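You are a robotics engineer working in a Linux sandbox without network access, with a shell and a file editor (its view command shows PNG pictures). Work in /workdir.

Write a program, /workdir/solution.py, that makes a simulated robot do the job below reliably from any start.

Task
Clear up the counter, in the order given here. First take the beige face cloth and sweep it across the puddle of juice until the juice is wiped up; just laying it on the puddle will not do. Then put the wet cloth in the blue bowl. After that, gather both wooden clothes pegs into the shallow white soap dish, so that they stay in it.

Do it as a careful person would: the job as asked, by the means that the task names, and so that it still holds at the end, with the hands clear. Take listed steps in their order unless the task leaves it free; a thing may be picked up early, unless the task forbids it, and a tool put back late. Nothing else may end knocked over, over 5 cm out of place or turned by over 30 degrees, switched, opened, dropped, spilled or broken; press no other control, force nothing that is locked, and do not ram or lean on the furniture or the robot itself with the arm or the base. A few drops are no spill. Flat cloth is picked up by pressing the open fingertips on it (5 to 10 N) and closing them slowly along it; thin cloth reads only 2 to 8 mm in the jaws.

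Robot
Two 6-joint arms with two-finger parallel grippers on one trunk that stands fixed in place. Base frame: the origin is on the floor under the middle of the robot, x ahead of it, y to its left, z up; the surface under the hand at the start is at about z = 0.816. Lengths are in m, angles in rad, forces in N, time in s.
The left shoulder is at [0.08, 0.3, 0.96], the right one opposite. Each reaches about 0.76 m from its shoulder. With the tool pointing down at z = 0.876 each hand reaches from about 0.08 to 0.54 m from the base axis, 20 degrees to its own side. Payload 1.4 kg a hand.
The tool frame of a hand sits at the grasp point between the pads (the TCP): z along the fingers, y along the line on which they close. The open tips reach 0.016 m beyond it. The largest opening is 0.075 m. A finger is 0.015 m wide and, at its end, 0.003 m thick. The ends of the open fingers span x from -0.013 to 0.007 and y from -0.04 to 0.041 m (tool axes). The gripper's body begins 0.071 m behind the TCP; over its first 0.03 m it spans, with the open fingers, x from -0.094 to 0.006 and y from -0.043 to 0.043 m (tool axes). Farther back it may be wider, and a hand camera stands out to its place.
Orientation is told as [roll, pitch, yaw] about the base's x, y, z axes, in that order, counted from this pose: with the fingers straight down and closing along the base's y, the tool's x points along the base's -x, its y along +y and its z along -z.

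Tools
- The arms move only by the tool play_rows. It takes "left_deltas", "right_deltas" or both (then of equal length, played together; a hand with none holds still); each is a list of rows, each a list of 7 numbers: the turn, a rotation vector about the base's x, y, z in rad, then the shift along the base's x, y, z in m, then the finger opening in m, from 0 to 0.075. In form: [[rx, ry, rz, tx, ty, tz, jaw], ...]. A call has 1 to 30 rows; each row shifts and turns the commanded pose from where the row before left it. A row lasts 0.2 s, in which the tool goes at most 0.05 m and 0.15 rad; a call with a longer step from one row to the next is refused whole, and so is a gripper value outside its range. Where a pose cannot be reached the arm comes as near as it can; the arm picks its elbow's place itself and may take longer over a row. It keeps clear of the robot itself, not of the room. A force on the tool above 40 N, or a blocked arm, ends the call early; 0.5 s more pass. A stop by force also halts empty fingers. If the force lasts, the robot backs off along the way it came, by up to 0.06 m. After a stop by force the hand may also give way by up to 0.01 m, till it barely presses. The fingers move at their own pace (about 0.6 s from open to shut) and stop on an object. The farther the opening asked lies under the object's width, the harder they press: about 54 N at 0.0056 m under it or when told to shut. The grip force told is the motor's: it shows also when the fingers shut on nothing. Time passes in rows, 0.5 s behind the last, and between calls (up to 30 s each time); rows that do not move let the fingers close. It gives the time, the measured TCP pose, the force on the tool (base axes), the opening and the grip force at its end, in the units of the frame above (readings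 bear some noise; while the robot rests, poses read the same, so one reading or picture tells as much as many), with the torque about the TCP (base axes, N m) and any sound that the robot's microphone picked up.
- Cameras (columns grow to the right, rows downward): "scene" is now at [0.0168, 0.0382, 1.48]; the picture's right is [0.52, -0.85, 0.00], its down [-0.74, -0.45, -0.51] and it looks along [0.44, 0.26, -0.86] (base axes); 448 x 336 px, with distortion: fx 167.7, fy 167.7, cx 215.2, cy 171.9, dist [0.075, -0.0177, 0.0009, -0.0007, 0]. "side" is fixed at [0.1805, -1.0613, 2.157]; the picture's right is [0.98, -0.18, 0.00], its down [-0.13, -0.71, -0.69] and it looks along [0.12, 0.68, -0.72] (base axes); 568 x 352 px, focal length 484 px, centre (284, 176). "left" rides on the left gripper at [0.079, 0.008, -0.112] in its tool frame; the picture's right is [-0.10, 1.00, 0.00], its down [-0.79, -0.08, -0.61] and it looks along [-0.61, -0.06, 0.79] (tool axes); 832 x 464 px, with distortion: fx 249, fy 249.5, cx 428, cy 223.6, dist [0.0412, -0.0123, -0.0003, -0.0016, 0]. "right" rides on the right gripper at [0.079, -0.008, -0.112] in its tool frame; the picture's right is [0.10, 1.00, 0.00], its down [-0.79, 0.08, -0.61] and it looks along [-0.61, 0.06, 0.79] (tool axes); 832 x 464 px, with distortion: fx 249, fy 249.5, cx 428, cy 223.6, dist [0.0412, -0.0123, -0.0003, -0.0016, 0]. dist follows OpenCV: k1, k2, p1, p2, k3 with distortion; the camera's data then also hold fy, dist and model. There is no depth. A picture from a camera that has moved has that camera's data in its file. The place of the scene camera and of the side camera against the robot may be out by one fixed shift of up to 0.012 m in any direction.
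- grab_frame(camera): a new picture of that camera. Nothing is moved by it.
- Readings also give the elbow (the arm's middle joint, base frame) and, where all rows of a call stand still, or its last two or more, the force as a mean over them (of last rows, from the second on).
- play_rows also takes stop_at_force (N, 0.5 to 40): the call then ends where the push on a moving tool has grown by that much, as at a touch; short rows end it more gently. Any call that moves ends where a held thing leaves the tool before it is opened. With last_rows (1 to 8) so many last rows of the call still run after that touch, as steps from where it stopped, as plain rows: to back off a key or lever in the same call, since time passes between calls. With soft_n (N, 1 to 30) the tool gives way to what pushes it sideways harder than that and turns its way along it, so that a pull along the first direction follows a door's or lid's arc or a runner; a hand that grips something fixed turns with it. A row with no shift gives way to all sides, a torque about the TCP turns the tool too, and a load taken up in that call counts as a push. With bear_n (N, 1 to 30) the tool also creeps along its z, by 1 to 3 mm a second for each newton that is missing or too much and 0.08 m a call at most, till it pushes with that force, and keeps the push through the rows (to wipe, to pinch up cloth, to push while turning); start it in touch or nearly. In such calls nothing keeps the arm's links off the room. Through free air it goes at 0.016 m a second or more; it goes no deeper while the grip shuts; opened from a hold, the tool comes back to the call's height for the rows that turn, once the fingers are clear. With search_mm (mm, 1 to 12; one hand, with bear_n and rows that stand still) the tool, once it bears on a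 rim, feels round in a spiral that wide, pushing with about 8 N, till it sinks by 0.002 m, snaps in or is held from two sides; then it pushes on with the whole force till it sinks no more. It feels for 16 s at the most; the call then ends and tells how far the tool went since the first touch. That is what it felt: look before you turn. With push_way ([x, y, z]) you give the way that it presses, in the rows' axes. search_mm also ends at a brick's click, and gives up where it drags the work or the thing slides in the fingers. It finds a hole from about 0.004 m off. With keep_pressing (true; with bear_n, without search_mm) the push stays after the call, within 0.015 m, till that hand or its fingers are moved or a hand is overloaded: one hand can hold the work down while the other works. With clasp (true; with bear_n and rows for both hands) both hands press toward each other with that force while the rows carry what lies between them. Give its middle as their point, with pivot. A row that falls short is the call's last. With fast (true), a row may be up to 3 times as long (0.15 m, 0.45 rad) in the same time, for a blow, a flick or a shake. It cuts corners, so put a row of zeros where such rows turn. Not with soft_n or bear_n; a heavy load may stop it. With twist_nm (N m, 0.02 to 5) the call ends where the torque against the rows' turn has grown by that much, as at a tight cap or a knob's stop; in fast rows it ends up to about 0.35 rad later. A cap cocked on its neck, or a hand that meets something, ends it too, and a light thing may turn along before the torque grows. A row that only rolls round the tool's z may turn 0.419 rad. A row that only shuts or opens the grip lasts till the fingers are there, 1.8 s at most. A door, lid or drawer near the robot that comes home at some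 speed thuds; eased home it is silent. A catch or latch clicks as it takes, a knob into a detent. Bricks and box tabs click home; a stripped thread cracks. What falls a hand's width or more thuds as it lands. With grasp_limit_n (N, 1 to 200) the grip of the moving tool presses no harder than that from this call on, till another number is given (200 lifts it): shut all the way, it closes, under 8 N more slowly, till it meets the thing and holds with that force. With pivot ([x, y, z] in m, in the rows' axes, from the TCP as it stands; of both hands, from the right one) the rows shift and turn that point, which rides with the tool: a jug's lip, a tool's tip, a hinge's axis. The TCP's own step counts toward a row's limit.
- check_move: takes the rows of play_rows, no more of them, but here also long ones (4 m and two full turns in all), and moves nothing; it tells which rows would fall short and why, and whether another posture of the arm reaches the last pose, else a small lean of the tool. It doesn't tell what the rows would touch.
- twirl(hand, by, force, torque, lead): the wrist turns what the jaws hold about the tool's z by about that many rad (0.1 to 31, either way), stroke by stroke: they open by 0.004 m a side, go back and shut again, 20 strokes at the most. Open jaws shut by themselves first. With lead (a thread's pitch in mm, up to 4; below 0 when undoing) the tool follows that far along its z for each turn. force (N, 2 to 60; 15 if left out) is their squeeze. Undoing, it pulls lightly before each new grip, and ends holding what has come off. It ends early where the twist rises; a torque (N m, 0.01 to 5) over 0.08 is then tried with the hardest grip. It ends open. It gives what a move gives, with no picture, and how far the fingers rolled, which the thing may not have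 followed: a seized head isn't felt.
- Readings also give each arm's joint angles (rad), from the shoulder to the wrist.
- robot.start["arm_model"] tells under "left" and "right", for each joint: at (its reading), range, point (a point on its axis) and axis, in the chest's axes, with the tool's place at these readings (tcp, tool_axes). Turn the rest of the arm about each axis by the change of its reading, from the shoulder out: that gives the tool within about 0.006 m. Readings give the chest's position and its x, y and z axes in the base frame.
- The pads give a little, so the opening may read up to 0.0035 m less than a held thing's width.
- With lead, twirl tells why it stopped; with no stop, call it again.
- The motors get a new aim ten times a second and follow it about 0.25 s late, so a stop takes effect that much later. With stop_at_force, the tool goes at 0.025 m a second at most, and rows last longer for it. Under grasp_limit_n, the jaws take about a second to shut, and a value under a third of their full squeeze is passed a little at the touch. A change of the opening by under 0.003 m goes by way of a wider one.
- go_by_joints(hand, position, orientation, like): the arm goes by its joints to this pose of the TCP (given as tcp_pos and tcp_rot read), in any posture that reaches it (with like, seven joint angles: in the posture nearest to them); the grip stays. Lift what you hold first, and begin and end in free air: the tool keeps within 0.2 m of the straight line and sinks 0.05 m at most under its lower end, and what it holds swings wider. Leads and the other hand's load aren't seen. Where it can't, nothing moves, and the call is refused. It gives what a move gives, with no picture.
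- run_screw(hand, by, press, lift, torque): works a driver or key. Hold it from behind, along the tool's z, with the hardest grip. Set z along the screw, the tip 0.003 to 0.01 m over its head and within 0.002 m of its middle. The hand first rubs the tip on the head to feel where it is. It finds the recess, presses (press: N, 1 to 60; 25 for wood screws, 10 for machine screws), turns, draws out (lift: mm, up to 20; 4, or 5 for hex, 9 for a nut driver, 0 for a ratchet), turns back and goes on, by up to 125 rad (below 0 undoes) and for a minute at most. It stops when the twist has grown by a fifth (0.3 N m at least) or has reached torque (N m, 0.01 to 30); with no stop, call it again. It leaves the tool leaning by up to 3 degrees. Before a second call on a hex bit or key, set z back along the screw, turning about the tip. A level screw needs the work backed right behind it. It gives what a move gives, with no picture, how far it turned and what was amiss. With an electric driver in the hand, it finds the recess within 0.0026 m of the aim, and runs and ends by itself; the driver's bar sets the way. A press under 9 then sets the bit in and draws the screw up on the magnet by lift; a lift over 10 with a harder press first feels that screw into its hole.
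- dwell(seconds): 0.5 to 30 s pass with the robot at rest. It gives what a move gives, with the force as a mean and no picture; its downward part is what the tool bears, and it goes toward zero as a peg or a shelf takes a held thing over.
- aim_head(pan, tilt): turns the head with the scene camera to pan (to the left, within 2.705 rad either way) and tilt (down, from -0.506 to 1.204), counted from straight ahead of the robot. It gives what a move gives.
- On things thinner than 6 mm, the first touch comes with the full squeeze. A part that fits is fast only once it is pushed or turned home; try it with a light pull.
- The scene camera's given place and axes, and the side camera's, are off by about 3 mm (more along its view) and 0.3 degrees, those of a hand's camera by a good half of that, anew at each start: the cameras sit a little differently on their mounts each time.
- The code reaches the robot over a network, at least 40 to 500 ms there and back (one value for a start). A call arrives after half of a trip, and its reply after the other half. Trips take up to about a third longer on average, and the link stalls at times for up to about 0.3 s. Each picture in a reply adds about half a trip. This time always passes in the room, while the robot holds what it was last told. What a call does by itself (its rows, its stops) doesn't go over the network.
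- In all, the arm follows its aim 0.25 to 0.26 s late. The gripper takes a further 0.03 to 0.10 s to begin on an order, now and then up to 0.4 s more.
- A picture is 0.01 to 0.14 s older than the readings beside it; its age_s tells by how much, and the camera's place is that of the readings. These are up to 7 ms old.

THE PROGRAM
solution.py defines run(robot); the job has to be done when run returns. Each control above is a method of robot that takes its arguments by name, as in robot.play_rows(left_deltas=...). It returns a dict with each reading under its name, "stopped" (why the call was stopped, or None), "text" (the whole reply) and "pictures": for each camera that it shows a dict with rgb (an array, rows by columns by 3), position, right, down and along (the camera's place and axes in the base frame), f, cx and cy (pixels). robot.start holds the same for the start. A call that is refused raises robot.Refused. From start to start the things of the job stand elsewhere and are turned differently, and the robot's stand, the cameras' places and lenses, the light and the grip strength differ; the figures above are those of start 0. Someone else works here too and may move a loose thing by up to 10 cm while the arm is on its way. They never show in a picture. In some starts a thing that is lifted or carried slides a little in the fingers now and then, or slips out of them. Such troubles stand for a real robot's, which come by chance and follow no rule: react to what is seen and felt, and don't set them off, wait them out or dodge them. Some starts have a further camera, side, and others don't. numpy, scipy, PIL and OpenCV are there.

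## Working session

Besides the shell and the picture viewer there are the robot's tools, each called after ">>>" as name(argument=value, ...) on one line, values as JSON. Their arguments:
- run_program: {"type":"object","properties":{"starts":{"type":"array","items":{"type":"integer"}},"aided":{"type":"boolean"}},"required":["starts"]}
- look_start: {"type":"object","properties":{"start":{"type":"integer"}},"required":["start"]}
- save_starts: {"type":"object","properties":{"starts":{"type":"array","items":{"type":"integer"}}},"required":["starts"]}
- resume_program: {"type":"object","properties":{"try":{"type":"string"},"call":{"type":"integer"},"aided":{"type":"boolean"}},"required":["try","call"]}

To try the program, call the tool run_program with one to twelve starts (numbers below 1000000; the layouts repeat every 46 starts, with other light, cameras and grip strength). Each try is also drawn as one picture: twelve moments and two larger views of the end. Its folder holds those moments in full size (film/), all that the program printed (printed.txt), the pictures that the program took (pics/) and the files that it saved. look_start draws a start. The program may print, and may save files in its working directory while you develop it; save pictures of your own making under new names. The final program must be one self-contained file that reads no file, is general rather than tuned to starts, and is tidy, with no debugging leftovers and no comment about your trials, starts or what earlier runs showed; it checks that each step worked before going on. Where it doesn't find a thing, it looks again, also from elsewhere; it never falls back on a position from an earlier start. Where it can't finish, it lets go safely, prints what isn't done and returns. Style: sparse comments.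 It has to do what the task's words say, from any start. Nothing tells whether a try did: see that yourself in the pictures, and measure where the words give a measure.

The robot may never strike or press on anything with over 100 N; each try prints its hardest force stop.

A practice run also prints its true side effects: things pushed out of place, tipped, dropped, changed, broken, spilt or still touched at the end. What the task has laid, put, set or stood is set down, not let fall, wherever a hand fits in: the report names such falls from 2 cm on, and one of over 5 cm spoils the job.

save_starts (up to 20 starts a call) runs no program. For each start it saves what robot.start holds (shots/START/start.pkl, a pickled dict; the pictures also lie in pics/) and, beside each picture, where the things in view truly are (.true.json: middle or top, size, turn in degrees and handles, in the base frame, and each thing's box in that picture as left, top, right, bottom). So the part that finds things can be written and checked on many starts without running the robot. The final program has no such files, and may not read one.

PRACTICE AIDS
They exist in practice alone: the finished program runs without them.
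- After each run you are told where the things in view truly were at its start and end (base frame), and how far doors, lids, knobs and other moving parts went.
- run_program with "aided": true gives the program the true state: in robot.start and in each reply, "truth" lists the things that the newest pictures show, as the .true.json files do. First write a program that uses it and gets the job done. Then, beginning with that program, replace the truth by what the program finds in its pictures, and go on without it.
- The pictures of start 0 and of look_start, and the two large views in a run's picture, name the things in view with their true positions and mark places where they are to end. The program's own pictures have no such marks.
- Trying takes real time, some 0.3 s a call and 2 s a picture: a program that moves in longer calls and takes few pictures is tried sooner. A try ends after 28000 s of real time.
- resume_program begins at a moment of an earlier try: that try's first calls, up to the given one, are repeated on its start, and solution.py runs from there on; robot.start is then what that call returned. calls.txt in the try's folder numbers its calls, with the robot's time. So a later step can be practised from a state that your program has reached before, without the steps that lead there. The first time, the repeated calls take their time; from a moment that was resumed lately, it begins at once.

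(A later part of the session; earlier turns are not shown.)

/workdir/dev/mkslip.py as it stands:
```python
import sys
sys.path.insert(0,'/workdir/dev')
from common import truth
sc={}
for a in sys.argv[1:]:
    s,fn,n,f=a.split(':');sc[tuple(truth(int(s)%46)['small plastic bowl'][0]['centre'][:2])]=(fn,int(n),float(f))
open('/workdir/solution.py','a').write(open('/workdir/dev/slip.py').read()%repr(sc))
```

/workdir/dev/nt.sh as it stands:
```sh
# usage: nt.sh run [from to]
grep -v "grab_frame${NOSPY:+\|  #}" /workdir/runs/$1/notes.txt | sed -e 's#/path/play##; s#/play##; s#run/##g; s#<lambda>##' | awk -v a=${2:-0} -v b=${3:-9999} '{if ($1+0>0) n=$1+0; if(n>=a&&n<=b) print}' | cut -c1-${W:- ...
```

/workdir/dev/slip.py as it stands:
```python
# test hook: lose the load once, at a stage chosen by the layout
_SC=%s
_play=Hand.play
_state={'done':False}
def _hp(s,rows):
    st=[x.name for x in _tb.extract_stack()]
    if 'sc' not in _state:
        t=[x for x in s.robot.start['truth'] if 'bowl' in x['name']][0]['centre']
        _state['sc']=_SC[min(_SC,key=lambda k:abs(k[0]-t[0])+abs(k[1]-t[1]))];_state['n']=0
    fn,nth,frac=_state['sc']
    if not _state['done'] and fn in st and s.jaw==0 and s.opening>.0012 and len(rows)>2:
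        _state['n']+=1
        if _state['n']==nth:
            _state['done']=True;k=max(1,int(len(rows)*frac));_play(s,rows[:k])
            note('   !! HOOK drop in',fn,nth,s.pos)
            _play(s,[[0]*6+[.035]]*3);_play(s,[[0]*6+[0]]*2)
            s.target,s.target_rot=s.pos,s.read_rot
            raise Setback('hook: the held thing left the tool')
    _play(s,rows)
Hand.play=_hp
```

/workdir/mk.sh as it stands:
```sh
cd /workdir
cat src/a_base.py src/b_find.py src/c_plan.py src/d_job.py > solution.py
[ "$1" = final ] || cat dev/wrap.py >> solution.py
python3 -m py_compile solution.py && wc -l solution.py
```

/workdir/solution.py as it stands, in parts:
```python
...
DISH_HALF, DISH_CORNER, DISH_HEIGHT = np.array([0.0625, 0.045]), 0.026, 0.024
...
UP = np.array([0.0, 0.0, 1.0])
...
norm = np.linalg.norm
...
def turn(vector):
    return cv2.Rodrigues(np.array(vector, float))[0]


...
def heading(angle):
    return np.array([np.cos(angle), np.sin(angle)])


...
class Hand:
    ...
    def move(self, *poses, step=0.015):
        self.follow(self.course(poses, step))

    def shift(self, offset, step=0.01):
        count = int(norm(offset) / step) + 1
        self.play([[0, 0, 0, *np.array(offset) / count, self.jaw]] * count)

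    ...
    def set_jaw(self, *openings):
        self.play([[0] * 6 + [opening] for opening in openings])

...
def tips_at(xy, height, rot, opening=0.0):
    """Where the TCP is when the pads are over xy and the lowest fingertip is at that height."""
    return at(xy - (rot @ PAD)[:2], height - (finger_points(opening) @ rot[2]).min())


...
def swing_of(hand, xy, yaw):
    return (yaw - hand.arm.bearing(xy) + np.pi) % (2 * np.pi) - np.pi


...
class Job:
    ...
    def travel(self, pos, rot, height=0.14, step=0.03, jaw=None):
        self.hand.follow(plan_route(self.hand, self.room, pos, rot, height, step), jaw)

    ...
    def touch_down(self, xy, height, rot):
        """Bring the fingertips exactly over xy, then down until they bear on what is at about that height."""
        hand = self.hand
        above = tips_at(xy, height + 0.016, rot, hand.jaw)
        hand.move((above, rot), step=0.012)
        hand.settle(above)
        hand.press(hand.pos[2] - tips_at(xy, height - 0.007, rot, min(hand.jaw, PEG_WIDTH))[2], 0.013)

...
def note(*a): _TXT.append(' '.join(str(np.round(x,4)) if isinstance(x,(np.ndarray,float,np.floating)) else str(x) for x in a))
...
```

View /workdir/runs/019_start80/film.png

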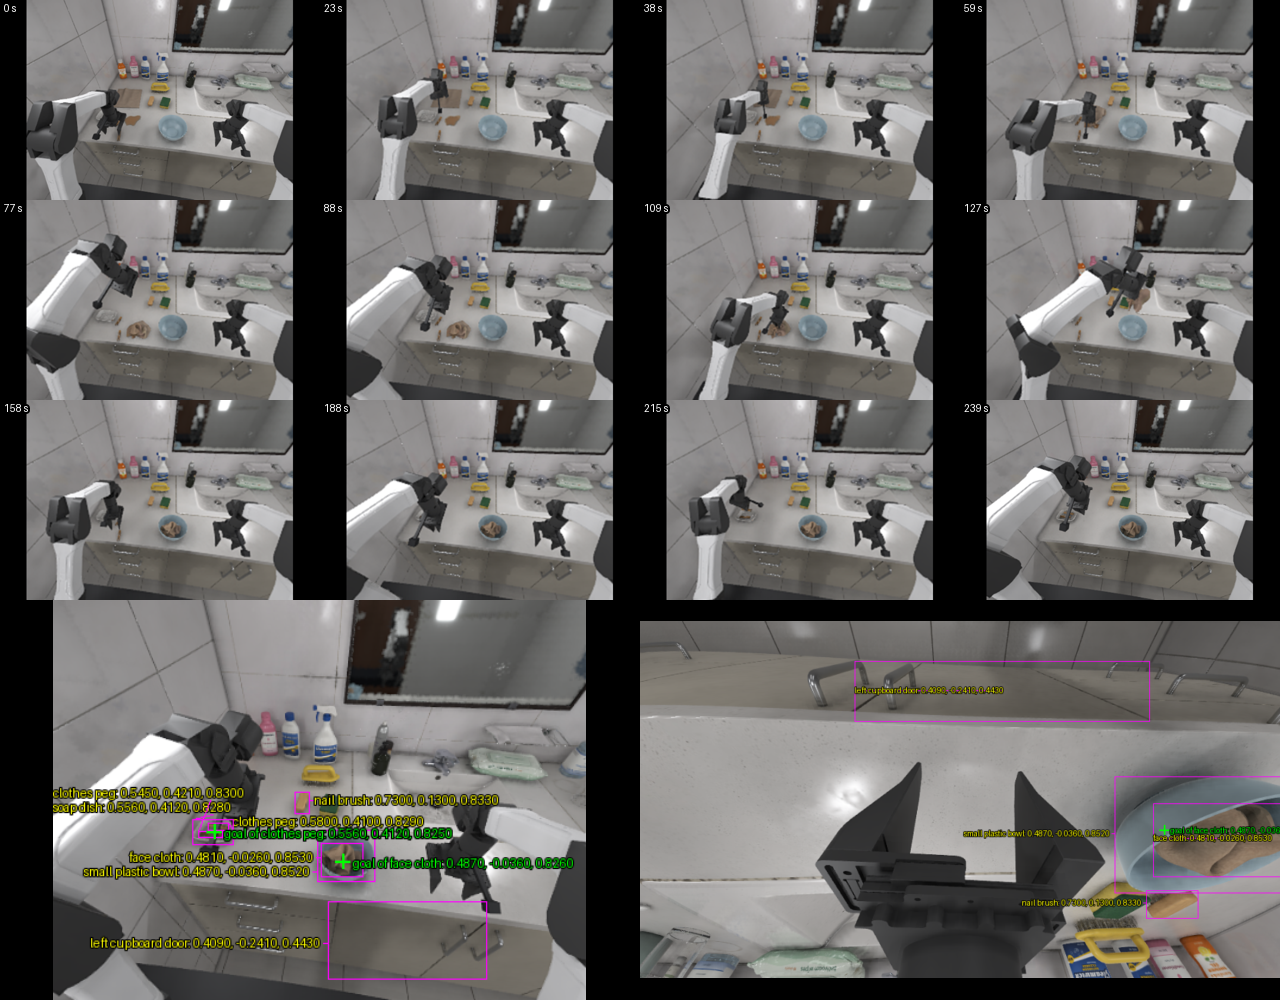

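```bash
cd /workdir && cat > dev/stage.py <<'EOF'
# test hook: lay the first peg in an awkward place
_SC=%s
_lay=Job.lay_peg
_state={'done':False}
def _hl(s,grip):
    if _state['done']: return _lay(s,grip)
    _state['done']=True
    t=[x for x in s.robot.start['truth'] if 'bowl' in x['name']][0]['centre']
    kind,arg,_=_SC[min(_SC,key=lambda k:abs(k[0]-t[0])+abs(k[1]-t[1]))]
    h,room=s.hand,s.room;d=room.dish
    outs=[d.angle+k*np.pi/2 for k in range(4)];k=int(np.argmin([np.sin(a) for a in outs]));out=outs[k];edge=d.xy+DISH_HALF[k%%2]*heading(out)
    def wrap(y,xy): return min((y,y+np.pi),key=lambda a:abs(swing_of(h,xy,a)))
    if kind=='beside':
        o=room.pegs[0];yaw=wrap(o.angle,o.xy);push=heading(yaw+np.pi/2);push*=np.sign(push[0]+push[1]);xy=o.xy+.03*push;z=0;push=-push*.024
    elif kind=='hug':
        xy=edge+.02*heading(out);yaw=wrap(out+np.pi/2,xy);z=0;push=-.028*heading(out)
    elif kind=='rim':
        xy=edge+arg/1000*heading(out);yaw=wrap(out,xy);z=.024;push=None
    rot=turn(yaw*UP)@grip.hold
    s.travel(tips_at(xy,.05,rot),rot,.07,step=.02);s.touch_down(xy,z,rot)
    h.set_jaw(.03,.03);h.shift(.05*UP)
    if push is not None:
        a=xy-push/norm(push)*.025;h.set_jaw(.004,.004);h.move((tips_at(a,.05,rot),rot));s.touch_down(a,0,rot);h.shift([0,0,.006])
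        h.shift(np.r_[push+push/norm(push)*.012,0],.005);h.shift(np.r_[-push/2,0]);h.shift(.05*UP)
    note('   !! HOOK staged',kind)
Job.lay_peg=_hl
EOF
sed 's/slip.py/stage.py/' dev/mkslip.py > dev/mkstage.py; sh mk.sh; python3 dev/mkstage.py 51:hug:0:0 52:hug:0:0 54:rim:-8:0 55:rim:8:0 56:beside:0:0 59:beside:0:0; python3 -m py_compile solution.py
```

```text
1200 solution.py
```

>>> run_program(starts=[51,52,54,55,56,59], aided=true)

```text
start 51: the program ran to its end; ended at 232 s after 113 calls; force stops 0; side effects: none; picture: runs/020_start51/film.png
truly, at the start (base frame, m): face cloth middle [0.715, 0.278, 0.82]; small plastic bowl middle [0.425, -0.043, 0.852], turned 91.0 degrees; clothes peg middle [0.406, 0.226, 0.821], turned 31.0 degrees; soap dish middle [0.469, 0.325, 0.828], turned 9.0 degrees; clothes peg middle [0.424, 0.131, 0.821], turned 5.0 degrees; top towel drawer middle [0.543, 0.194, 0.657], slid to 0.0 (shut 0.0, open 0.4); nail brush middle [0.68, 0.08, 0.833], turned -5.0 degrees; sponge middle [0.68, -0.03, 0.832]; left cupboard door middle [0.359, -0.291, 0.443], turned to 0.0 degrees (shut 0.0, open 95.0)
truly, at the end (base frame, m): face cloth middle [0.431, -0.032, 0.85]; small plastic bowl middle [0.425, -0.043, 0.852], turned 91.0 degrees; clothes peg middle [0.527, 0.359, 0.83], turned 8.0 degrees; soap dish middle [0.529, 0.376, 0.828], turned 7.0 degrees; clothes peg middle [0.52, 0.388, 0.83], turned 8.0 degrees; sponge middle [0.68, -0.03, 0.832]; nail brush middle [0.68, 0.08, 0.833], turned -5.0 degrees; left cupboard door middle [0.359, -0.291, 0.443], turned to 0.0 degrees (shut 0.0, open 95.0)
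truly, parts that move: top towel drawer slides from 0 (shut) to 400 (open) mm: 0 at the start, 0 to 0 on the way, 0 at the end; left cupboard door turns from 0 (shut) to 95 (open) degrees: 0 at the start, 0 to 0 on the way, 0 at the end; shower gel bottle flip lid turns from 0 (shut) to 150 (open) degrees: -0 at the start, -0 to -0 on the way, -0 at the end; conditioner bottle flip lid turns from 0 (shut) to 150 (open) degrees: -0 at the start, -0 to -0 on the way, -0 at the end; second towel drawer slides from 0 (shut) to 400 (open) mm: 0 at the start, 0 to 0 on the way, 0 at the end; cream cleaner flip lid turns from 0 (shut) to 150 (open) degrees: -0 at the start, -0 to -0 on the way, -0 at the end; spray bottle trigger turns from 0 (shut) to 20 (open) degrees: -0 at the start, -0 to -0 on the way, -0 at the end

start 52: the program ran to its end; ended at 308 s after 127 calls; force stops 0; side effects: none; picture: runs/020_start52/film.png
truly, at the start (base frame, m): face cloth middle [0.765, 0.278, 0.82]; small plastic bowl middle [0.508, -0.031, 0.852], turned 85.0 degrees; clothes peg middle [0.466, 0.155, 0.821], turned 87.0 degrees; soap dish middle [0.515, 0.372, 0.828], turned -68.0 degrees; clothes peg middle [0.4, 0.211, 0.821], turned 88.0 degrees; top towel drawer middle [0.593, 0.194, 0.657], slid to 0.0 (shut 0.0, open 0.4); nail brush middle [0.73, 0.08, 0.833], turned -5.0 degrees; sponge middle [0.73, -0.03, 0.832]; left cupboard door middle [0.409, -0.291, 0.443], turned to 0.0 degrees (shut 0.0, open 95.0)
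truly, at the end (base frame, m): face cloth middle [0.494, -0.034, 0.848]; small plastic bowl middle [0.508, -0.031, 0.852], turned 85.0 degrees; clothes peg middle [0.539, 0.378, 0.83], turned -79.0 degrees; soap dish middle [0.514, 0.374, 0.828], turned -69.0 degrees; clothes peg middle [0.506, 0.371, 0.83], turned -81.0 degrees; sponge middle [0.73, -0.03, 0.832]; nail brush middle [0.73, 0.08, 0.833], turned -5.0 degrees; left cupboard door middle [0.409, -0.291, 0.443], turned to 0.0 degrees (shut 0.0, open 95.0)
truly, parts that move: top towel drawer slides from 0 (shut) to 400 (open) mm: 0 at the start, 0 to 0 on the way, 0 at the end; left cupboard door turns from 0 (shut) to 95 (open) degrees: 0 at the start, 0 to 0 on the way, 0 at the end; shower gel bottle flip lid turns from 0 (shut) to 150 (open) degrees: -0 at the start, -0 to -0 on the way, -0 at the end; second towel drawer slides from 0 (shut) to 400 (open) mm: 0 at the start, 0 to 0 on the way, 0 at the end; conditioner bottle flip lid turns from 0 (shut) to 150 (open) degrees: -0 at the start, -0 to -0 on the way, -0 at the end; cream cleaner flip lid turns from 0 (shut) to 150 (open) degrees: -0 at the start, -0 to -0 on the way, -0 at the end; spray bottle trigger turns from 0 (shut) to 20 (open) degrees: -0 at the start, -0 to -0 on the way, -0 at the end

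start 54: the program ran to its end; ended at 342 s after 133 calls; force stops 1, the hardest at 40 N; side effects: none; picture: runs/020_start54/film.png
truly, at the start (base frame, m): face cloth middle [0.765, 0.328, 0.82]; small plastic bowl middle [0.495, -0.056, 0.852], turned 1.0 degrees; clothes peg middle [0.425, 0.256, 0.821], turned 104.0 degrees; soap dish middle [0.459, 0.39, 0.828], turned -82.0 degrees; clothes peg middle [0.405, 0.092, 0.821], turned -152.0 degrees; top towel drawer middle [0.593, 0.244, 0.657], slid to 0.0 (shut 0.0, open 0.4); nail brush middle [0.73, 0.13, 0.833], turned -5.0 degrees; sponge middle [0.73, 0.02, 0.832]; left cupboard door middle [0.409, -0.241, 0.443], turned to 0.0 degrees (shut 0.0, open 95.0)
truly, at the end (base frame, m): face cloth middle [0.497, -0.038, 0.849]; small plastic bowl middle [0.495, -0.056, 0.852], turned 1.0 degrees; clothes peg middle [0.433, 0.344, 0.844], turned 46.0 degrees; soap dish middle [0.462, 0.385, 0.828], turned -84.0 degrees; clothes peg middle [0.452, 0.389, 0.83], turned -121.0 degrees; nail brush middle [0.73, 0.13, 0.833], turned -5.0 degrees; left cupboard door middle [0.409, -0.241, 0.443], turned to 0.0 degrees (shut 0.0, open 95.0)
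truly, parts that move: top towel drawer slides from 0 (shut) to 400 (open) mm: 0 at the start, 0 to 0 on the way, 0 at the end; left cupboard door turns from 0 (shut) to 95 (open) degrees: 0 at the start, 0 to 0 on the way, 0 at the end; shower gel bottle flip lid turns from 0 (shut) to 150 (open) degrees: -0 at the start, -0 to -0 on the way, -0 at the end; conditioner bottle flip lid turns from 0 (shut) to 150 (open) degrees: -0 at the start, -0 to -0 on the way, -0 at the end; cream cleaner flip lid turns from 0 (shut) to 150 (open) degrees: -0 at the start, -0 to -0 on the way, -0 at the end; second towel drawer slides from 0 (shut) to 400 (open) mm: 0 at the start, 0 to 0 on the way, 0 at the end; spray bottle trigger turns from 0 (shut) to 20 (open) degrees: -0 at the start, -0 to -0 on the way, -0 at the end
[call 62] Setback: the peg is not seen where it was
[call 96] Setback: a move was cut short (stopped in row 2 (left hand): the force on the tool passed its limit at 40 N (the readings are from after the stop); the commanded pose is now the measured one)
[call 113] Setback: the fingers did not shut on the peg alone
[call 126] Setback: the peg is not seen where it was

start 55: the program ran to its end; ended at 278 s after 122 calls; force stops 0; side effects: none; picture: runs/020_start55/film.png
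truly, at the start (base frame, m): face cloth middle [0.715, 0.378, 0.82]; small plastic bowl middle [0.468, -0.014, 0.852], turned 165.0 degrees; clothes peg middle [0.478, 0.369, 0.821], turned 9.0 degrees; soap dish middle [0.5, 0.486, 0.828], turned -94.0 degrees; clothes peg middle [0.397, 0.269, 0.821], turned 55.0 degrees; top towel drawer middle [0.543, 0.294, 0.657], slid to 0.0 (shut 0.0, open 0.4); nail brush middle [0.68, 0.18, 0.833], turned -5.0 degrees; sponge middle [0.68, 0.07, 0.832]
truly, at the end (base frame, m): face cloth middle [0.47, -0.02, 0.848]; small plastic bowl middle [0.468, -0.014, 0.852], turned 165.0 degrees; clothes peg middle [0.511, 0.478, 0.83], turned 108.0 degrees; soap dish middle [0.498, 0.487, 0.828], turned -81.0 degrees; clothes peg middle [0.484, 0.484, 0.83], turned 102.0 degrees; nail brush middle [0.68, 0.18, 0.833], turned -5.0 degrees; sponge middle [0.68, 0.07, 0.832]
truly, parts that move: top towel drawer slides from 0 (shut) to 400 (open) mm: 0 at the start, 0 to 0 on the way, 0 at the end; shower gel bottle flip lid turns from 0 (shut) to 150 (open) degrees: -0 at the start, -0 to -0 on the way, -0 at the end; conditioner bottle flip lid turns from 0 (shut) to 150 (open) degrees: -0 at the start, -0 to -0 on the way, -0 at the end; cream cleaner flip lid turns from 0 (shut) to 150 (open) degrees: -0 at the start, -0 to -0 on the way, -0 at the end; second towel drawer slides from 0 (shut) to 400 (open) mm: 0 at the start, 0 to 0 on the way, 0 at the end; spray bottle trigger turns from 0 (shut) to 20 (open) degrees: -0 at the start, -0 to -0 on the way, -0 at the end
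[call 59] Setback: the peg is not seen where it was
[call 68] Setback: the peg is not seen where it was

start 56: the program ran to its end; ended at 292 s after 124 calls; force stops 0; side effects: none; picture: runs/020_start56/film.png
truly, at the start (base frame, m): face cloth middle [0.765, 0.328, 0.82]; small plastic bowl middle [0.526, -0.022, 0.852], turned -3.0 degrees; clothes peg middle [0.409, 0.218, 0.821], turned 40.0 degrees; soap dish middle [0.49, 0.403, 0.828], turned 154.0 degrees; clothes peg middle [0.446, 0.127, 0.821], turned -89.0 degrees; top towel drawer middle [0.593, 0.244, 0.657], slid to 0.0 (shut 0.0, open 0.4); nail brush middle [0.73, 0.13, 0.833], turned -5.0 degrees; sponge middle [0.73, 0.02, 0.832]; left cupboard door middle [0.409, -0.241, 0.443], turned to 0.0 degrees (shut 0.0, open 95.0)
truly, at the end (base frame, m): face cloth middle [0.521, -0.032, 0.85]; small plastic bowl middle [0.526, -0.022, 0.852], turned -3.0 degrees; clothes peg middle [0.481, 0.407, 0.83], turned -17.0 degrees; soap dish middle [0.489, 0.407, 0.828], turned 152.0 degrees; clothes peg middle [0.493, 0.433, 0.831], turned -21.0 degrees; nail brush middle [0.73, 0.13, 0.833], turned -5.0 degrees; left cupboard door middle [0.409, -0.241, 0.443], turned to 0.0 degrees (shut 0.0, open 95.0)
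truly, parts that move: top towel drawer slides from 0 (shut) to 400 (open) mm: 0 at the start, 0 to 0 on the way, 0 at the end; left cupboard door turns from 0 (shut) to 95 (open) degrees: 0 at the start, 0 to 0 on the way, 0 at the end; shower gel bottle flip lid turns from 0 (shut) to 150 (open) degrees: -0 at the start, -0 to -0 on the way, -0 at the end; conditioner bottle flip lid turns from 0 (shut) to 150 (open) degrees: -0 at the start, -0 to -0 on the way, -0 at the end; cream cleaner flip lid turns from 0 (shut) to 150 (open) degrees: -0 at the start, -0 to -0 on the way, -0 at the end; second towel drawer slides from 0 (shut) to 400 (open) mm: 0 at the start, 0 to 0 on the way, 0 at the end

start 59: the program ran to its end; ended at 450 s after 182 calls; force stops 0; side effects: none; picture: runs/020_start59/film.png
truly, at the start (base frame, m): face cloth middle [0.765, 0.328, 0.82]; small plastic bowl middle [0.541, -0.021, 0.852], turned 18.0 degrees; clothes peg middle [0.425, 0.325, 0.821], turned -139.0 degrees; soap dish middle [0.426, 0.435, 0.828], turned 88.0 degrees; clothes peg middle [0.411, 0.208, 0.821], turned -54.0 degrees; top towel drawer middle [0.593, 0.244, 0.657], slid to 0.0 (shut 0.0, open 0.4); nail brush middle [0.73, 0.13, 0.833], turned -5.0 degrees; sponge middle [0.73, 0.02, 0.832]; left cupboard door middle [0.409, -0.241, 0.443], turned to 0.0 degrees (shut 0.0, open 95.0)
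truly, at the end (base frame, m): face cloth middle [0.543, -0.01, 0.848]; small plastic bowl middle [0.541, -0.021, 0.852], turned 18.0 degrees; clothes peg middle [0.444, 0.158, 0.821], turned 117.0 degrees; soap dish middle [0.426, 0.435, 0.828], turned 88.0 degrees; clothes peg middle [0.422, 0.15, 0.821], turned -62.0 degrees; nail brush middle [0.73, 0.13, 0.833], turned -5.0 degrees; sponge middle [0.73, 0.02, 0.832]; top towel drawer middle [0.593, 0.244, 0.657], slid to 0.0 (shut 0.0, open 0.4); left cupboard door middle [0.409, -0.241, 0.443], turned to 0.0 degrees (shut 0.0, open 95.0)
truly, parts that move: top towel drawer slides from 0 (shut) to 400 (open) mm: 0 at the start, 0 to 0 on the way, 0 at the end; left cupboard door turns from 0 (shut) to 95 (open) degrees: 0 at the start, 0 to 0 on the way, 0 at the end; shower gel bottle flip lid turns from 0 (shut) to 150 (open) degrees: -0 at the start, -0 to -0 on the way, -0 at the end; conditioner bottle flip lid turns from 0 (shut) to 150 (open) degrees: -0 at the start, -0 to -0 on the way, -0 at the end; cream cleaner flip lid turns from 0 (shut) to 150 (open) degrees: -0 at the start, -0 to -0 on the way, -0 at the end; second towel drawer slides from 0 (shut) to 400 (open) mm: 0 at the start, 0 to 0 on the way, 0 at the end; spray bottle trigger turns from 0 (shut) to 20 (open) degrees: -0 at the start, -0 to -0 on the way, -0 at the end
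[call 51] Setback: the fingers did not shut on the peg alone
[call 98] Setback: a peg is not in sight
[call 112] Setback: a peg is not in sight
[call 126] Setback: a peg is not in sight
[call 140] Setback: a peg is not in sight
[call 154] Setback: a peg is not in sight
[call 168] Setback: a peg is not in sight
[call 182] Not done: the pegs are not both in the dish
```

```bash
cd /workdir && for r in 51 52 55 56; do echo "== $r"; NOSPY=1 W=170 sh dev/nt.sh 020_start$r 30 | grep "survey\|!!\|pick_peg/set\|shove"; done; echo == 54;  W=170 sh dev/nt.sh 020_start54 44 | grep "survey\|!!\|pick_peg/set\|shove\|find_pegs\|press"
```

```text
== 51
41 106.9 survey/look_from/set_jaw [0.3243, 0.2185, 1.0403] [  1. -10.  -1.] F [3.3, -1.0, 1.9] jaw 0.0001 43.4 
   = survey in_bowl 1.0 wiped True dish [0.466, 0.326, 0.14, 0.758] bowl [0.42, -0.036, 0.071, 0.625] loose [[0.4, 0.231, -2.434], [0.409, 0.135, -3.025]] laid []
50 124.5 move_peg/pick_peg/set_jaw [0.3975, 0.2267, 0.831] [ 2.  1. 40.] F [1.3, 0.7, 5.5] jaw 0.0115 55.8 
   !! HOOK staged hug
70 153.8 survey/look_from/set_jaw [0.3227, 0.2184, 1.0393] [  1. -10.  -0.] F [3.1, -0.9, 2.0] jaw 0.0 43.1 
   = survey in_bowl 1.0 wiped True dish [0.526, 0.372, 0.14, 0.792] bowl [0.42, -0.036, 0.071, 0.621] loose [[0.409, 0.134, -3.033], [0.476, 0.277, -3.022]] laid []
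79 172.9 move_peg/pick_peg/set_jaw [0.4062, 0.1309, 0.8316] [ 2. -9.  6.] F [1.9, -1.4, 5.9] jaw 0.0109 55.9 
90 192.2 survey/look_from/set_jaw [0.3217, 0.2188, 1.0404] [  1. -10.  -0.] F [-0.3, -0.8, 0.4] jaw 0.0 41.2 
   = survey in_bowl 1.0 wiped True dish [0.526, 0.372, 0.14, 0.775] bowl [0.42, -0.036, 0.071, 0.595] loose [[0.476, 0.277, -3.027]] laid [[0.519, 0.384, -2.981]]
99 209.8 move_peg/pick_peg/set_jaw [0.4683, 0.2729, 0.8312] [ 1. -9.  7.] F [3.8, 0.4, 4.3] jaw 0.0112 56.3 
110 227.2 survey/look_from/set_jaw [0.3217, 0.2157, 1.0401] [  1. -10.  -0.] F [3.5, -0.5, 1.4] jaw 0.0003 41.2 
   = survey in_bowl 1.0 wiped True dish [0.526, 0.376, 0.14, 0.781] bowl [0.42, -0.036, 0.071, 0.597] loose [] laid [[0.52, 0.387, -2.995], [0.527, 0.359, -2.999]]
== 52
36 101.9 survey/look_from/set_jaw [0.3206, 0.2168, 1.0378] [  1. -10.   2.] F [1.9, -1.4, 1.1] jaw 0.0 39.6 
   = survey in_bowl 1.0 wiped True dish [0.512, 0.374, 1.955, 0.742] bowl [0.502, -0.02, 0.071, 0.504] loose [[0.466, 0.16, 1.522], [0.4, 0.216, 1.532]] laid []
46 124.5 move_peg/pick_peg/set_jaw [0.4644, 0.1707, 0.8317] [ -4.  -8. -90.] F [0.6, -1.3, 7.7] jaw 0.0109 56.4 
   !! HOOK staged hug
68 162.0 survey/look_from/set_jaw [0.3227, 0.2164, 1.0387] [  1. -11.   2.] F [2.4, -0.4, 0.9] jaw 0.0 43.6 
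   = survey in_bowl 1.0 wiped True dish [0.512, 0.376, 1.955, 0.725] bowl [0.502, -0.022, 0.071, 0.494] loose [[0.4, 0.215, 1.528], [0.535, 0.309, -2.815]] laid []
77 184.7 move_peg/pick_peg/set_jaw [0.3989, 0.2248, 0.8322] [ -3.   3. -90.] F [1.3, -1.8, 6.2] jaw 0.011 56.6 
88 211.6 survey/look_from/set_jaw [0.3203, 0.217, 1.0362] [  1. -10.   2.] F [-0.2, 0.5, -0.7] jaw 0.0001 42.6 
   = survey in_bowl 1.0 wiped True dish [0.512, 0.374, 1.955, 0.722] bowl [0.502, -0.022, 0.071, 0.494] loose [[0.536, 0.309, -2.825]] laid [[0.503, 0.371, 1.738]]
92 232.4 shove_peg/travel/follow [0.591, 0.316, 0.887] [ 14.  -3. -70.] F [2.6, -0.9, 2.4] jaw 0.0039 0.0 
97 239.3 move_peg/shove_peg/shift [0.5925, 0.318, 0.8286] [ 13.  -2. -70.] F [7.4, -0.7, 2.9] jaw 0.0039 0.0 
98 243.1 move_peg/shove_peg/shift [0.5306, 0.2979, 0.8276] [ 15.  -2. -70.] F [2.8, 1.3, 2.4] jaw 0.0037 0.1 
99 244.3 move_peg/shove_peg/shift [0.5284, 0.2983, 0.8282] [ 13.  -1. -70.] F [-8.8, 1.2, 0.7] jaw 0.0038 0.1 
100 246.4 move_peg/shove_peg/shift [0.518, 0.2977, 0.8588] [  9.  -1. -70.] F [-1.7, -0.1, -3.1] jaw 0.0044 0.1 
102 252.4 survey/look_from/set_jaw [0.3216, 0.2174, 1.0377] [  1. -10.   2.] F [1.7, -0.8, 1.6] jaw 0.0001 44.0 
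   = survey in_bowl 1.0 wiped True dish [0.512, 0.374, 1.955, 0.741] bowl [0.502, -0.022, 0.071, 0.491] loose [[0.472, 0.295, -2.914]] laid [[0.503, 0.371, 1.734]]
112 276.0 move_peg/pick_peg/set_jaw [0.463, 0.2878, 0.8254] [  1. -27.  14.] F [-0.7, -0.4, 4.6] jaw 0.0111 56.9 
124 300.9 survey/look_from/set_jaw [0.3215, 0.2192, 1.037] [  2. -10.   2.] F [0.7, 0.2, 0.4] jaw 0.0 43.7 
   = survey in_bowl 1.0 wiped True dish [0.51, 0.374, 1.885, 0.731] bowl [0.502, -0.022, 0.071, 0.503] loose [] laid [[0.536, 0.377, 1.821], [0.504, 0.371, 1.735]]
== 55
36 85.6 survey/look_from/set_jaw [0.3216, 0.2203, 1.0435] [ 0. -9. -0.] F [2.2, -0.6, 0.8] jaw 0.0 38.3 
   = survey in_bowl 1.0 wiped True dish [0.494, 0.484, 1.466, 0.857] bowl [0.466, -0.004, 0.064, 0.637] loose [[0.463, 0.368, 2.81], [0.395, 0.276, 0.947]] laid []
45 102.7 move_peg/pick_peg/set_jaw [0.4616, 0.3603, 0.8305] [ -3.  -6. -19.] F [0.9, 0.4, 3.6] jaw 0.0114 49.2 
   !! HOOK staged rim
54 121.6 survey/look_from/set_jaw [0.3206, 0.2194, 1.0423] [ 0. -8.  0.] F [2.9, -0.7, 1.8] jaw 0.0 37.0 
   = survey in_bowl 1.0 wiped True dish [0.494, 0.484, 1.466, 0.812] bowl [0.466, -0.004, 0.064, 0.617] loose [[0.488, 0.422, 1.152], [0.504, 0.433, 1.152], [0.395, 0.274
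   !! Setback: the peg is not seen where it was
63 142.6 survey/look_from/set_jaw [0.3211, 0.2193, 1.0417] [ 0. -8.  0.] F [2.4, -0.3, 0.4] jaw 0.0001 35.0 
   = survey in_bowl 1.0 wiped True dish [0.494, 0.484, 1.466, 0.811] bowl [0.468, -0.006, 0.064, 0.624] loose [[0.488, 0.424, 1.152], [0.503, 0.435, 1.152], [0.395, 0.274
   !! Setback: the peg is not seen where it was
72 164.2 survey/look_from/set_jaw [0.322, 0.2205, 1.0408] [ 1. -8.  0.] F [3.0, 0.4, 1.9] jaw 0.0 35.7 
   = survey in_bowl 1.0 wiped True dish [0.494, 0.482, 1.466, 0.798] bowl [0.468, -0.006, 0.064, 0.622] loose [[0.487, 0.423, 1.152], [0.503, 0.433, 1.152], [0.396, 0.274
81 183.3 move_peg/pick_peg/set_jaw [0.3929, 0.2693, 0.8308] [ 5. -7. 53.] F [1.3, 1.3, 4.3] jaw 0.0112 50.2 
92 204.0 survey/look_from/set_jaw [0.3212, 0.2214, 1.0409] [ 1. -8.  0.] F [-0.5, 0.0, 0.1] jaw 0.0 37.0 
   = survey in_bowl 1.0 wiped True dish [0.494, 0.482, 1.466, 0.804] bowl [0.466, -0.006, 0.064, 0.625] loose [[0.494, 0.424, 1.047]] laid [[0.483, 0.482, 1.571]]
101 224.9 move_peg/pick_peg/set_jaw [0.4825, 0.409, 0.8545] [ 3.  5. 60.] F [-2.4, -0.8, 6.4] jaw 0.0107 49.8 
119 271.9 survey/look_from/set_jaw [0.3221, 0.2204, 1.0386] [ 0. -8.  0.] F [2.4, -1.7, 1.1] jaw 0.0 37.0 
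   = survey in_bowl 1.0 wiped True dish [0.494, 0.484, 1.745, 0.814] bowl [0.466, -0.006, 0.064, 0.645] loose [] laid [[0.482, 0.487, 1.78], [0.505, 0.483, 1.885]]
== 56
53 158.0 survey/look_from/set_jaw [0.3218, 0.2212, 1.0394] [  1. -13.  -2.] F [2.2, -1.7, 2.6] jaw 0.0 44.8 
   = survey in_bowl 1.0 wiped True dish [0.492, 0.408, 2.653, 0.76] bowl [0.528, -0.02, 0.071, 0.531] loose [[0.449, 0.131, 1.596], [0.412, 0.224, -2.455]] laid []
62 177.2 move_peg/pick_peg/set_jaw [0.4432, 0.1244, 0.8338] [  1.  -9. -90.] F [0.1, 0.2, 7.0] jaw 0.0113 58.1 
   !! HOOK staged beside
80 206.3 survey/look_from/set_jaw [0.3226, 0.2231, 1.0371] [  2. -12.  -2.] F [-0.1, 1.2, -1.3] jaw 0.0001 44.1 
   = survey in_bowl 1.0 wiped True dish [0.492, 0.408, 2.653, 0.785] bowl [0.526, -0.018, 0.071, 0.514] loose [[0.412, 0.222, -2.462], [0.394, 0.249, -2.446]] laid []
89 223.8 move_peg/pick_peg/set_jaw [0.4089, 0.2204, 0.8316] [ 7. -1. 37.] F [3.6, -0.2, 6.0] jaw 0.0106 57.8 
100 242.2 survey/look_from/set_jaw [0.3245, 0.2233, 1.0371] [  1. -13.  -2.] F [3.4, -1.4, 2.7] jaw 0.0 43.1 
   = survey in_bowl 1.0 wiped True dish [0.492, 0.408, 2.653, 0.783] bowl [0.528, -0.018, 0.071, 0.542] loose [[0.395, 0.249, -2.425]] laid [[0.483, 0.408, 2.854]]
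109 264.9 move_peg/pick_peg/set_jaw [0.3875, 0.249, 0.8305] [ 1. -2. 39.] F [-0.6, 0.7, 5.5] jaw 0.0112 58.0 
121 286.2 survey/look_from/set_jaw [0.3215, 0.2232, 1.0368] [  1. -12.  -2.] F [2.3, 0.3, 2.0] jaw 0.0 42.9 
   = survey in_bowl 1.0 wiped True dish [0.494, 0.412, 2.653, 0.762] bowl [0.528, -0.02, 0.071, 0.52] loose [] laid [[0.486, 0.41, 2.932], [0.491, 0.439, 2.723]]
== 54
47 129.2 touch_down/press/shift [0.4211, 0.2622, 0.8325] [  3.  -0. -75.] F [-0.5, -0.7, 6.8] jaw 0.0399 0.6 
48 130.8 move_peg/pick_peg/set_jaw [0.4186, 0.2614, 0.8326] [  2.  -0. -76.] F [-1.1, -1.8, 7.4] jaw 0.011 56.1 
53 138.5 touch_down/press/shift [0.4651, 0.3394, 0.8571] [  3.   0. -83.] F [0.9, -0.3, 5.3] jaw 0.011 56.2 
   !! HOOK staged rim
57 148.8 survey/look_from/set_jaw [0.321, 0.221, 1.0405] [  0. -14.   1.] F [0.7, 0.7, -0.1] jaw 0.0 41.2 
   # find_pegs [[0.484, 0.341, 2.151], [0.404, 0.088, -2.654]]
   # find_pegs [[0.48, 0.342, 2.05], [0.405, 0.087, -2.649]]
   = survey in_bowl 1.0 wiped True dish [0.46, 0.388, 1.745, 0.728] bowl [0.494, -0.06, 0.071, 0.468] loose [[0.484, 0.341, 2.151], [0.404, 0.088, -2.654]] laid []
   # find_pegs []
   !! Setback: the peg is not seen where it was
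66 171.1 survey/look_from/set_jaw [0.3224, 0.2222, 1.041] [ -0. -14.   1.] F [3.1, -0.9, 2.5] jaw 0.0001 43.2 
   # find_pegs [[0.484, 0.341, 2.149], [0.404, 0.088, -2.65]]
   # find_pegs [[0.48, 0.342, 2.046]]
   = survey in_bowl 1.0 wiped True dish [0.46, 0.39, 1.745, 0.714] bowl [0.496, -0.062, 0.071, 0.488] loose [[0.484, 0.341, 2.149], [0.404, 0.088, -2.65]] laid []
   # find_pegs [[0.401, 0.084, -2.659]]
74 188.4 touch_down/press/shift [0.3998, 0.0808, 0.832] [-1. -2. 29.] F [2.7, -0.3, 6.9] jaw 0.0401 0.3 
75 190.1 move_peg/pick_peg/set_jaw [0.3997, 0.0813, 0.8321] [-1. -3. 29.] F [-2.0, 1.3, 4.9] jaw 0.0112 55.6 
81 202.1 lay_peg/press/shift [0.4485, 0.3943, 0.8414] [-2. -2. 85.] F [2.1, -0.9, 4.8] jaw 0.0112 55.7 
85 212.1 survey/look_from/set_jaw [0.3224, 0.2226, 1.0403] [  0. -14.   2.] F [2.4, 0.4, 2.0] jaw 0.0 41.7 
   # find_pegs [[0.455, 0.402, 1.466], [0.481, 0.344, 2.199]]
   # find_pegs [[0.454, 0.396, 1.466], [0.477, 0.348, 2.094]]
   = survey in_bowl 1.0 wiped True dish [0.462, 0.388, 1.745, 0.733] bowl [0.496, -0.062, 0.071, 0.441] loose [[0.481, 0.344, 2.199]] laid [[0.449, 0.391, 1.466]]
   # find_pegs []
95 234.8 touch_down/press/shift [0.4812, 0.3483, 0.8645] [  6.  -2. -53.] F [-0.2, -0.4, 21.8] jaw 0.0401 0.1 
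96 236.3 move_peg/pick_peg/set_jaw [0.478, 0.3483, 0.8446] [  5.   1. -54.] F [-0.7, 0.1, 0.4] jaw 0.0001 0.0 ['stops so far: 1, the hardest at 40 N', 'stopped in row 2 (
   !! Setback: a move was cut short (stopped in row 2 (left hand): the force on the tool passed its limit at 40 N (the readings are from after the stop); the commanded po
100 244.8 survey/look_from/set_jaw [0.3224, 0.2177, 1.0371] [  0. -15.   1.] F [3.1, 0.5, 1.9] jaw 0.0 43.3 ['stops so far: 1, the hardest at 40 N']
   # find_pegs [[0.463, 0.389, 1.257], [0.473, 0.342, 1.676]]
   # find_pegs [[0.459, 0.39, 1.257], [0.469, 0.351, 1.571]]
   = survey in_bowl 1.0 wiped True dish [0.462, 0.384, 1.676, 0.724] bowl [0.504, -0.072, 0.064, 0.46] loose [[0.473, 0.342, 1.676]] laid [[0.453, 0.385, 1.257]]
   # find_pegs []
110 279.6 touch_down/press/shift [0.4734, 0.3473, 0.8483] [  4.   0. -83.] F [2.1, -1.1, 3.7] jaw 0.0257 0.1 ['stops so far: 1, the hardest at 40 N']
111 280.5 touch_down/press/shift [0.4736, 0.3477, 0.8474] [  4.   0. -83.] F [1.4, 0.0, 6.3] jaw 0.0255 0.0 ['stops so far: 1, the hardest at 40 N']
112 282.2 move_peg/pick_peg/set_jaw [0.4695, 0.3477, 0.8422] [  3.   0. -84.] F [-5.0, 0.5, 3.2] jaw 0.0 43.1 ['stops so far: 1, the hardest at 40 N']
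113 284.0 move_peg/pick_peg/set_jaw [0.4689, 0.3475, 0.8434] [  3.   1. -83.] F [0.0, -0.4, 0.1] jaw 0.0147 0.0 ['stops so far: 1, the hardest at 40 N']
   !! Setback: the fingers did not shut on the peg alone
117 293.6 survey/look_from/set_jaw [0.3233, 0.2192, 1.0373] [  0. -15.   1.] F [2.9, -0.9, 3.2] jaw 0.0002 43.2 ['stops so far: 1, the hardest at 40 N']
   # find_pegs [[0.455, 0.363, 1.152], [0.456, 0.39, 1.047]]
   # find_pegs [[0.452, 0.36, 0.942], [0.457, 0.391, 0.942]]
   = survey in_bowl 1.0 wiped True dish [0.464, 0.382, 1.676, 0.719] bowl [0.488, -0.054, 0.078, 0.478] loose [[0.455, 0.363, 1.152]] laid [[0.451, 0.386, 0.942]]
   # find_pegs [[0.43, 0.371, 0.942], [0.456, 0.396, 1.257]]
   # find_pegs [[0.44, 0.35, 0.838], [0.457, 0.398, 1.047]]
   # find_pegs []
   !! Setback: the peg is not seen where it was
130 335.6 survey/look_from/set_jaw [0.3225, 0.2182, 1.0379] [  0. -15.   1.] F [2.5, -0.8, 1.0] jaw 0.0 42.1 ['stops so far: 1, the hardest at 40 N']
   # find_pegs [[0.456, 0.391, 1.047], [0.457, 0.366, 1.152]]
   # find_pegs [[0.452, 0.358, 0.942], [0.457, 0.39, 1.047]]
   = survey in_bowl 1.0 wiped True dish [0.464, 0.384, 1.676, 0.737] bowl [0.494, -0.06, 0.071, 0.463] loose [] laid [[0.448, 0.386, 1.047], [0.449, 0.362, 1.152]]
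```

```bash
cd /workdir/dev && cat raw.py; grep -h grab_frame ../runs/020_start54/notes.txt | awk '{print $1,$NF}' | sed 's#/look##' | tail -16 | tr '\n' ';'; echo; grep -h grab_frame ../runs/020_start59/notes.txt | awk '{print $1,$NF}' | sed -n 8,26p | tr '\n' ';'; W=170 sh nt.sh 020_start59 44 100| grep "survey in\|!!\|pick_peg/set\|shove\|find_pegs"
```

```text
# raw.py scale cols run:call ...
from rp import *
ims=[];k=float(sys.argv[1])
for a in sys.argv[3:]:
    r,*cs=a.split(':');L=log(r)
    for c in cs:
        im=pic(L[int(c)][2]['pictures']['left'])['rgb'];ims.append(up(cv2.resize(im,None,fx=k,fy=k,interpolation=cv2.INTER_AREA),f'{r[9:]} {c}'))
sheet(ims,int(sys.argv[2]),'a.png')
69 _c/survey_from/look;71 run/work/move_peg;78 move_peg/_hl/lay_peg;86 _c/survey_from/look;88 _c/survey_from/look;90 run/work/move_peg;101 _c/survey_from/look;103 _c/survey_from/look;105 run/work/move_peg;118 _c/survey_from/look;120 _c/survey_from/look;122 run/work/move_peg;124 run/work/move_peg;126 run/work/move_peg;131 _c/survey_from/look;133 _c/survey_from/look;
35 use_cloth/stow/dip/look;37 work/use_cloth/stow/look;42 _c/survey/look_from/look;44 _c/survey/look_from/look;46 run/work/move_peg/look;56 _c/survey/look_from/look;58 _c/survey/look_from/look;60 run/work/move_peg/look;88 _c/survey/look_from/look;90 _c/survey/look_from/look;92 _c/survey/look_from/look;94 _c/survey/look_from/look;96 _c/survey/look_from/look;98 _c/survey/look_from/look;102 _c/survey/look_from/look;104 _c/survey/look_from/look;106 _c/survey/look_from/look;108 _c/survey/look_from/look;110 _c/survey/look_from/look;   # find_pegs [[0.413, 0.197, 2.195]]
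50 131.3 move_peg/pick_peg/set_jaw [0.4081, 0.1968, 0.8354] [  2. -14. -53.] F [1.2, -0.5, 8.2] jaw 0.0001 45.9 
51 132.5 move_peg/pick_peg/set_jaw [0.4127, 0.1991, 0.836] [  4. -14. -54.] F [1.3, 0.3, 8.6] jaw 0.0153 0.0 
   !! Setback: the fingers did not shut on the peg alone
   # find_pegs [[0.428, 0.14, 2.061], [0.429, 0.319, -2.432]]
   # find_pegs [[0.428, 0.14, 2.055], [0.43, 0.319, -2.434]]
   = survey in_bowl 1.0 wiped True dish [0.432, 0.432, 1.536, 0.772] bowl [0.56, -0.042, 0.064, 0.468] loose [[0.428, 0.14, 2.061], [0.429, 0.319, -2.432]] laid []
   # find_pegs [[0.43, 0.326, -2.436]]
64 158.2 move_peg/pick_peg/set_jaw [0.4257, 0.3248, 0.8341] [ -2. -14.  42.] F [-1.0, 0.3, 8.1] jaw 0.0112 60.3 
   !! HOOK staged beside
   # find_pegs []
   # find_pegs []
   # find_pegs []
   # find_pegs []
   # find_pegs []
   # find_pegs []
   = survey in_bowl 1.0 wiped True dish [0.432, 0.434, 1.536, 0.769] bowl [0.544, -0.034, 0.078, 0.512] loose [] laid []
   !! Setback: a peg is not in sight
```

```bash
cd /workdir/dev && python3 raw.py 0.8 2 020_start54:58:62:90:105:131:126 020_start59:88:94
```

```text
(no output)
```

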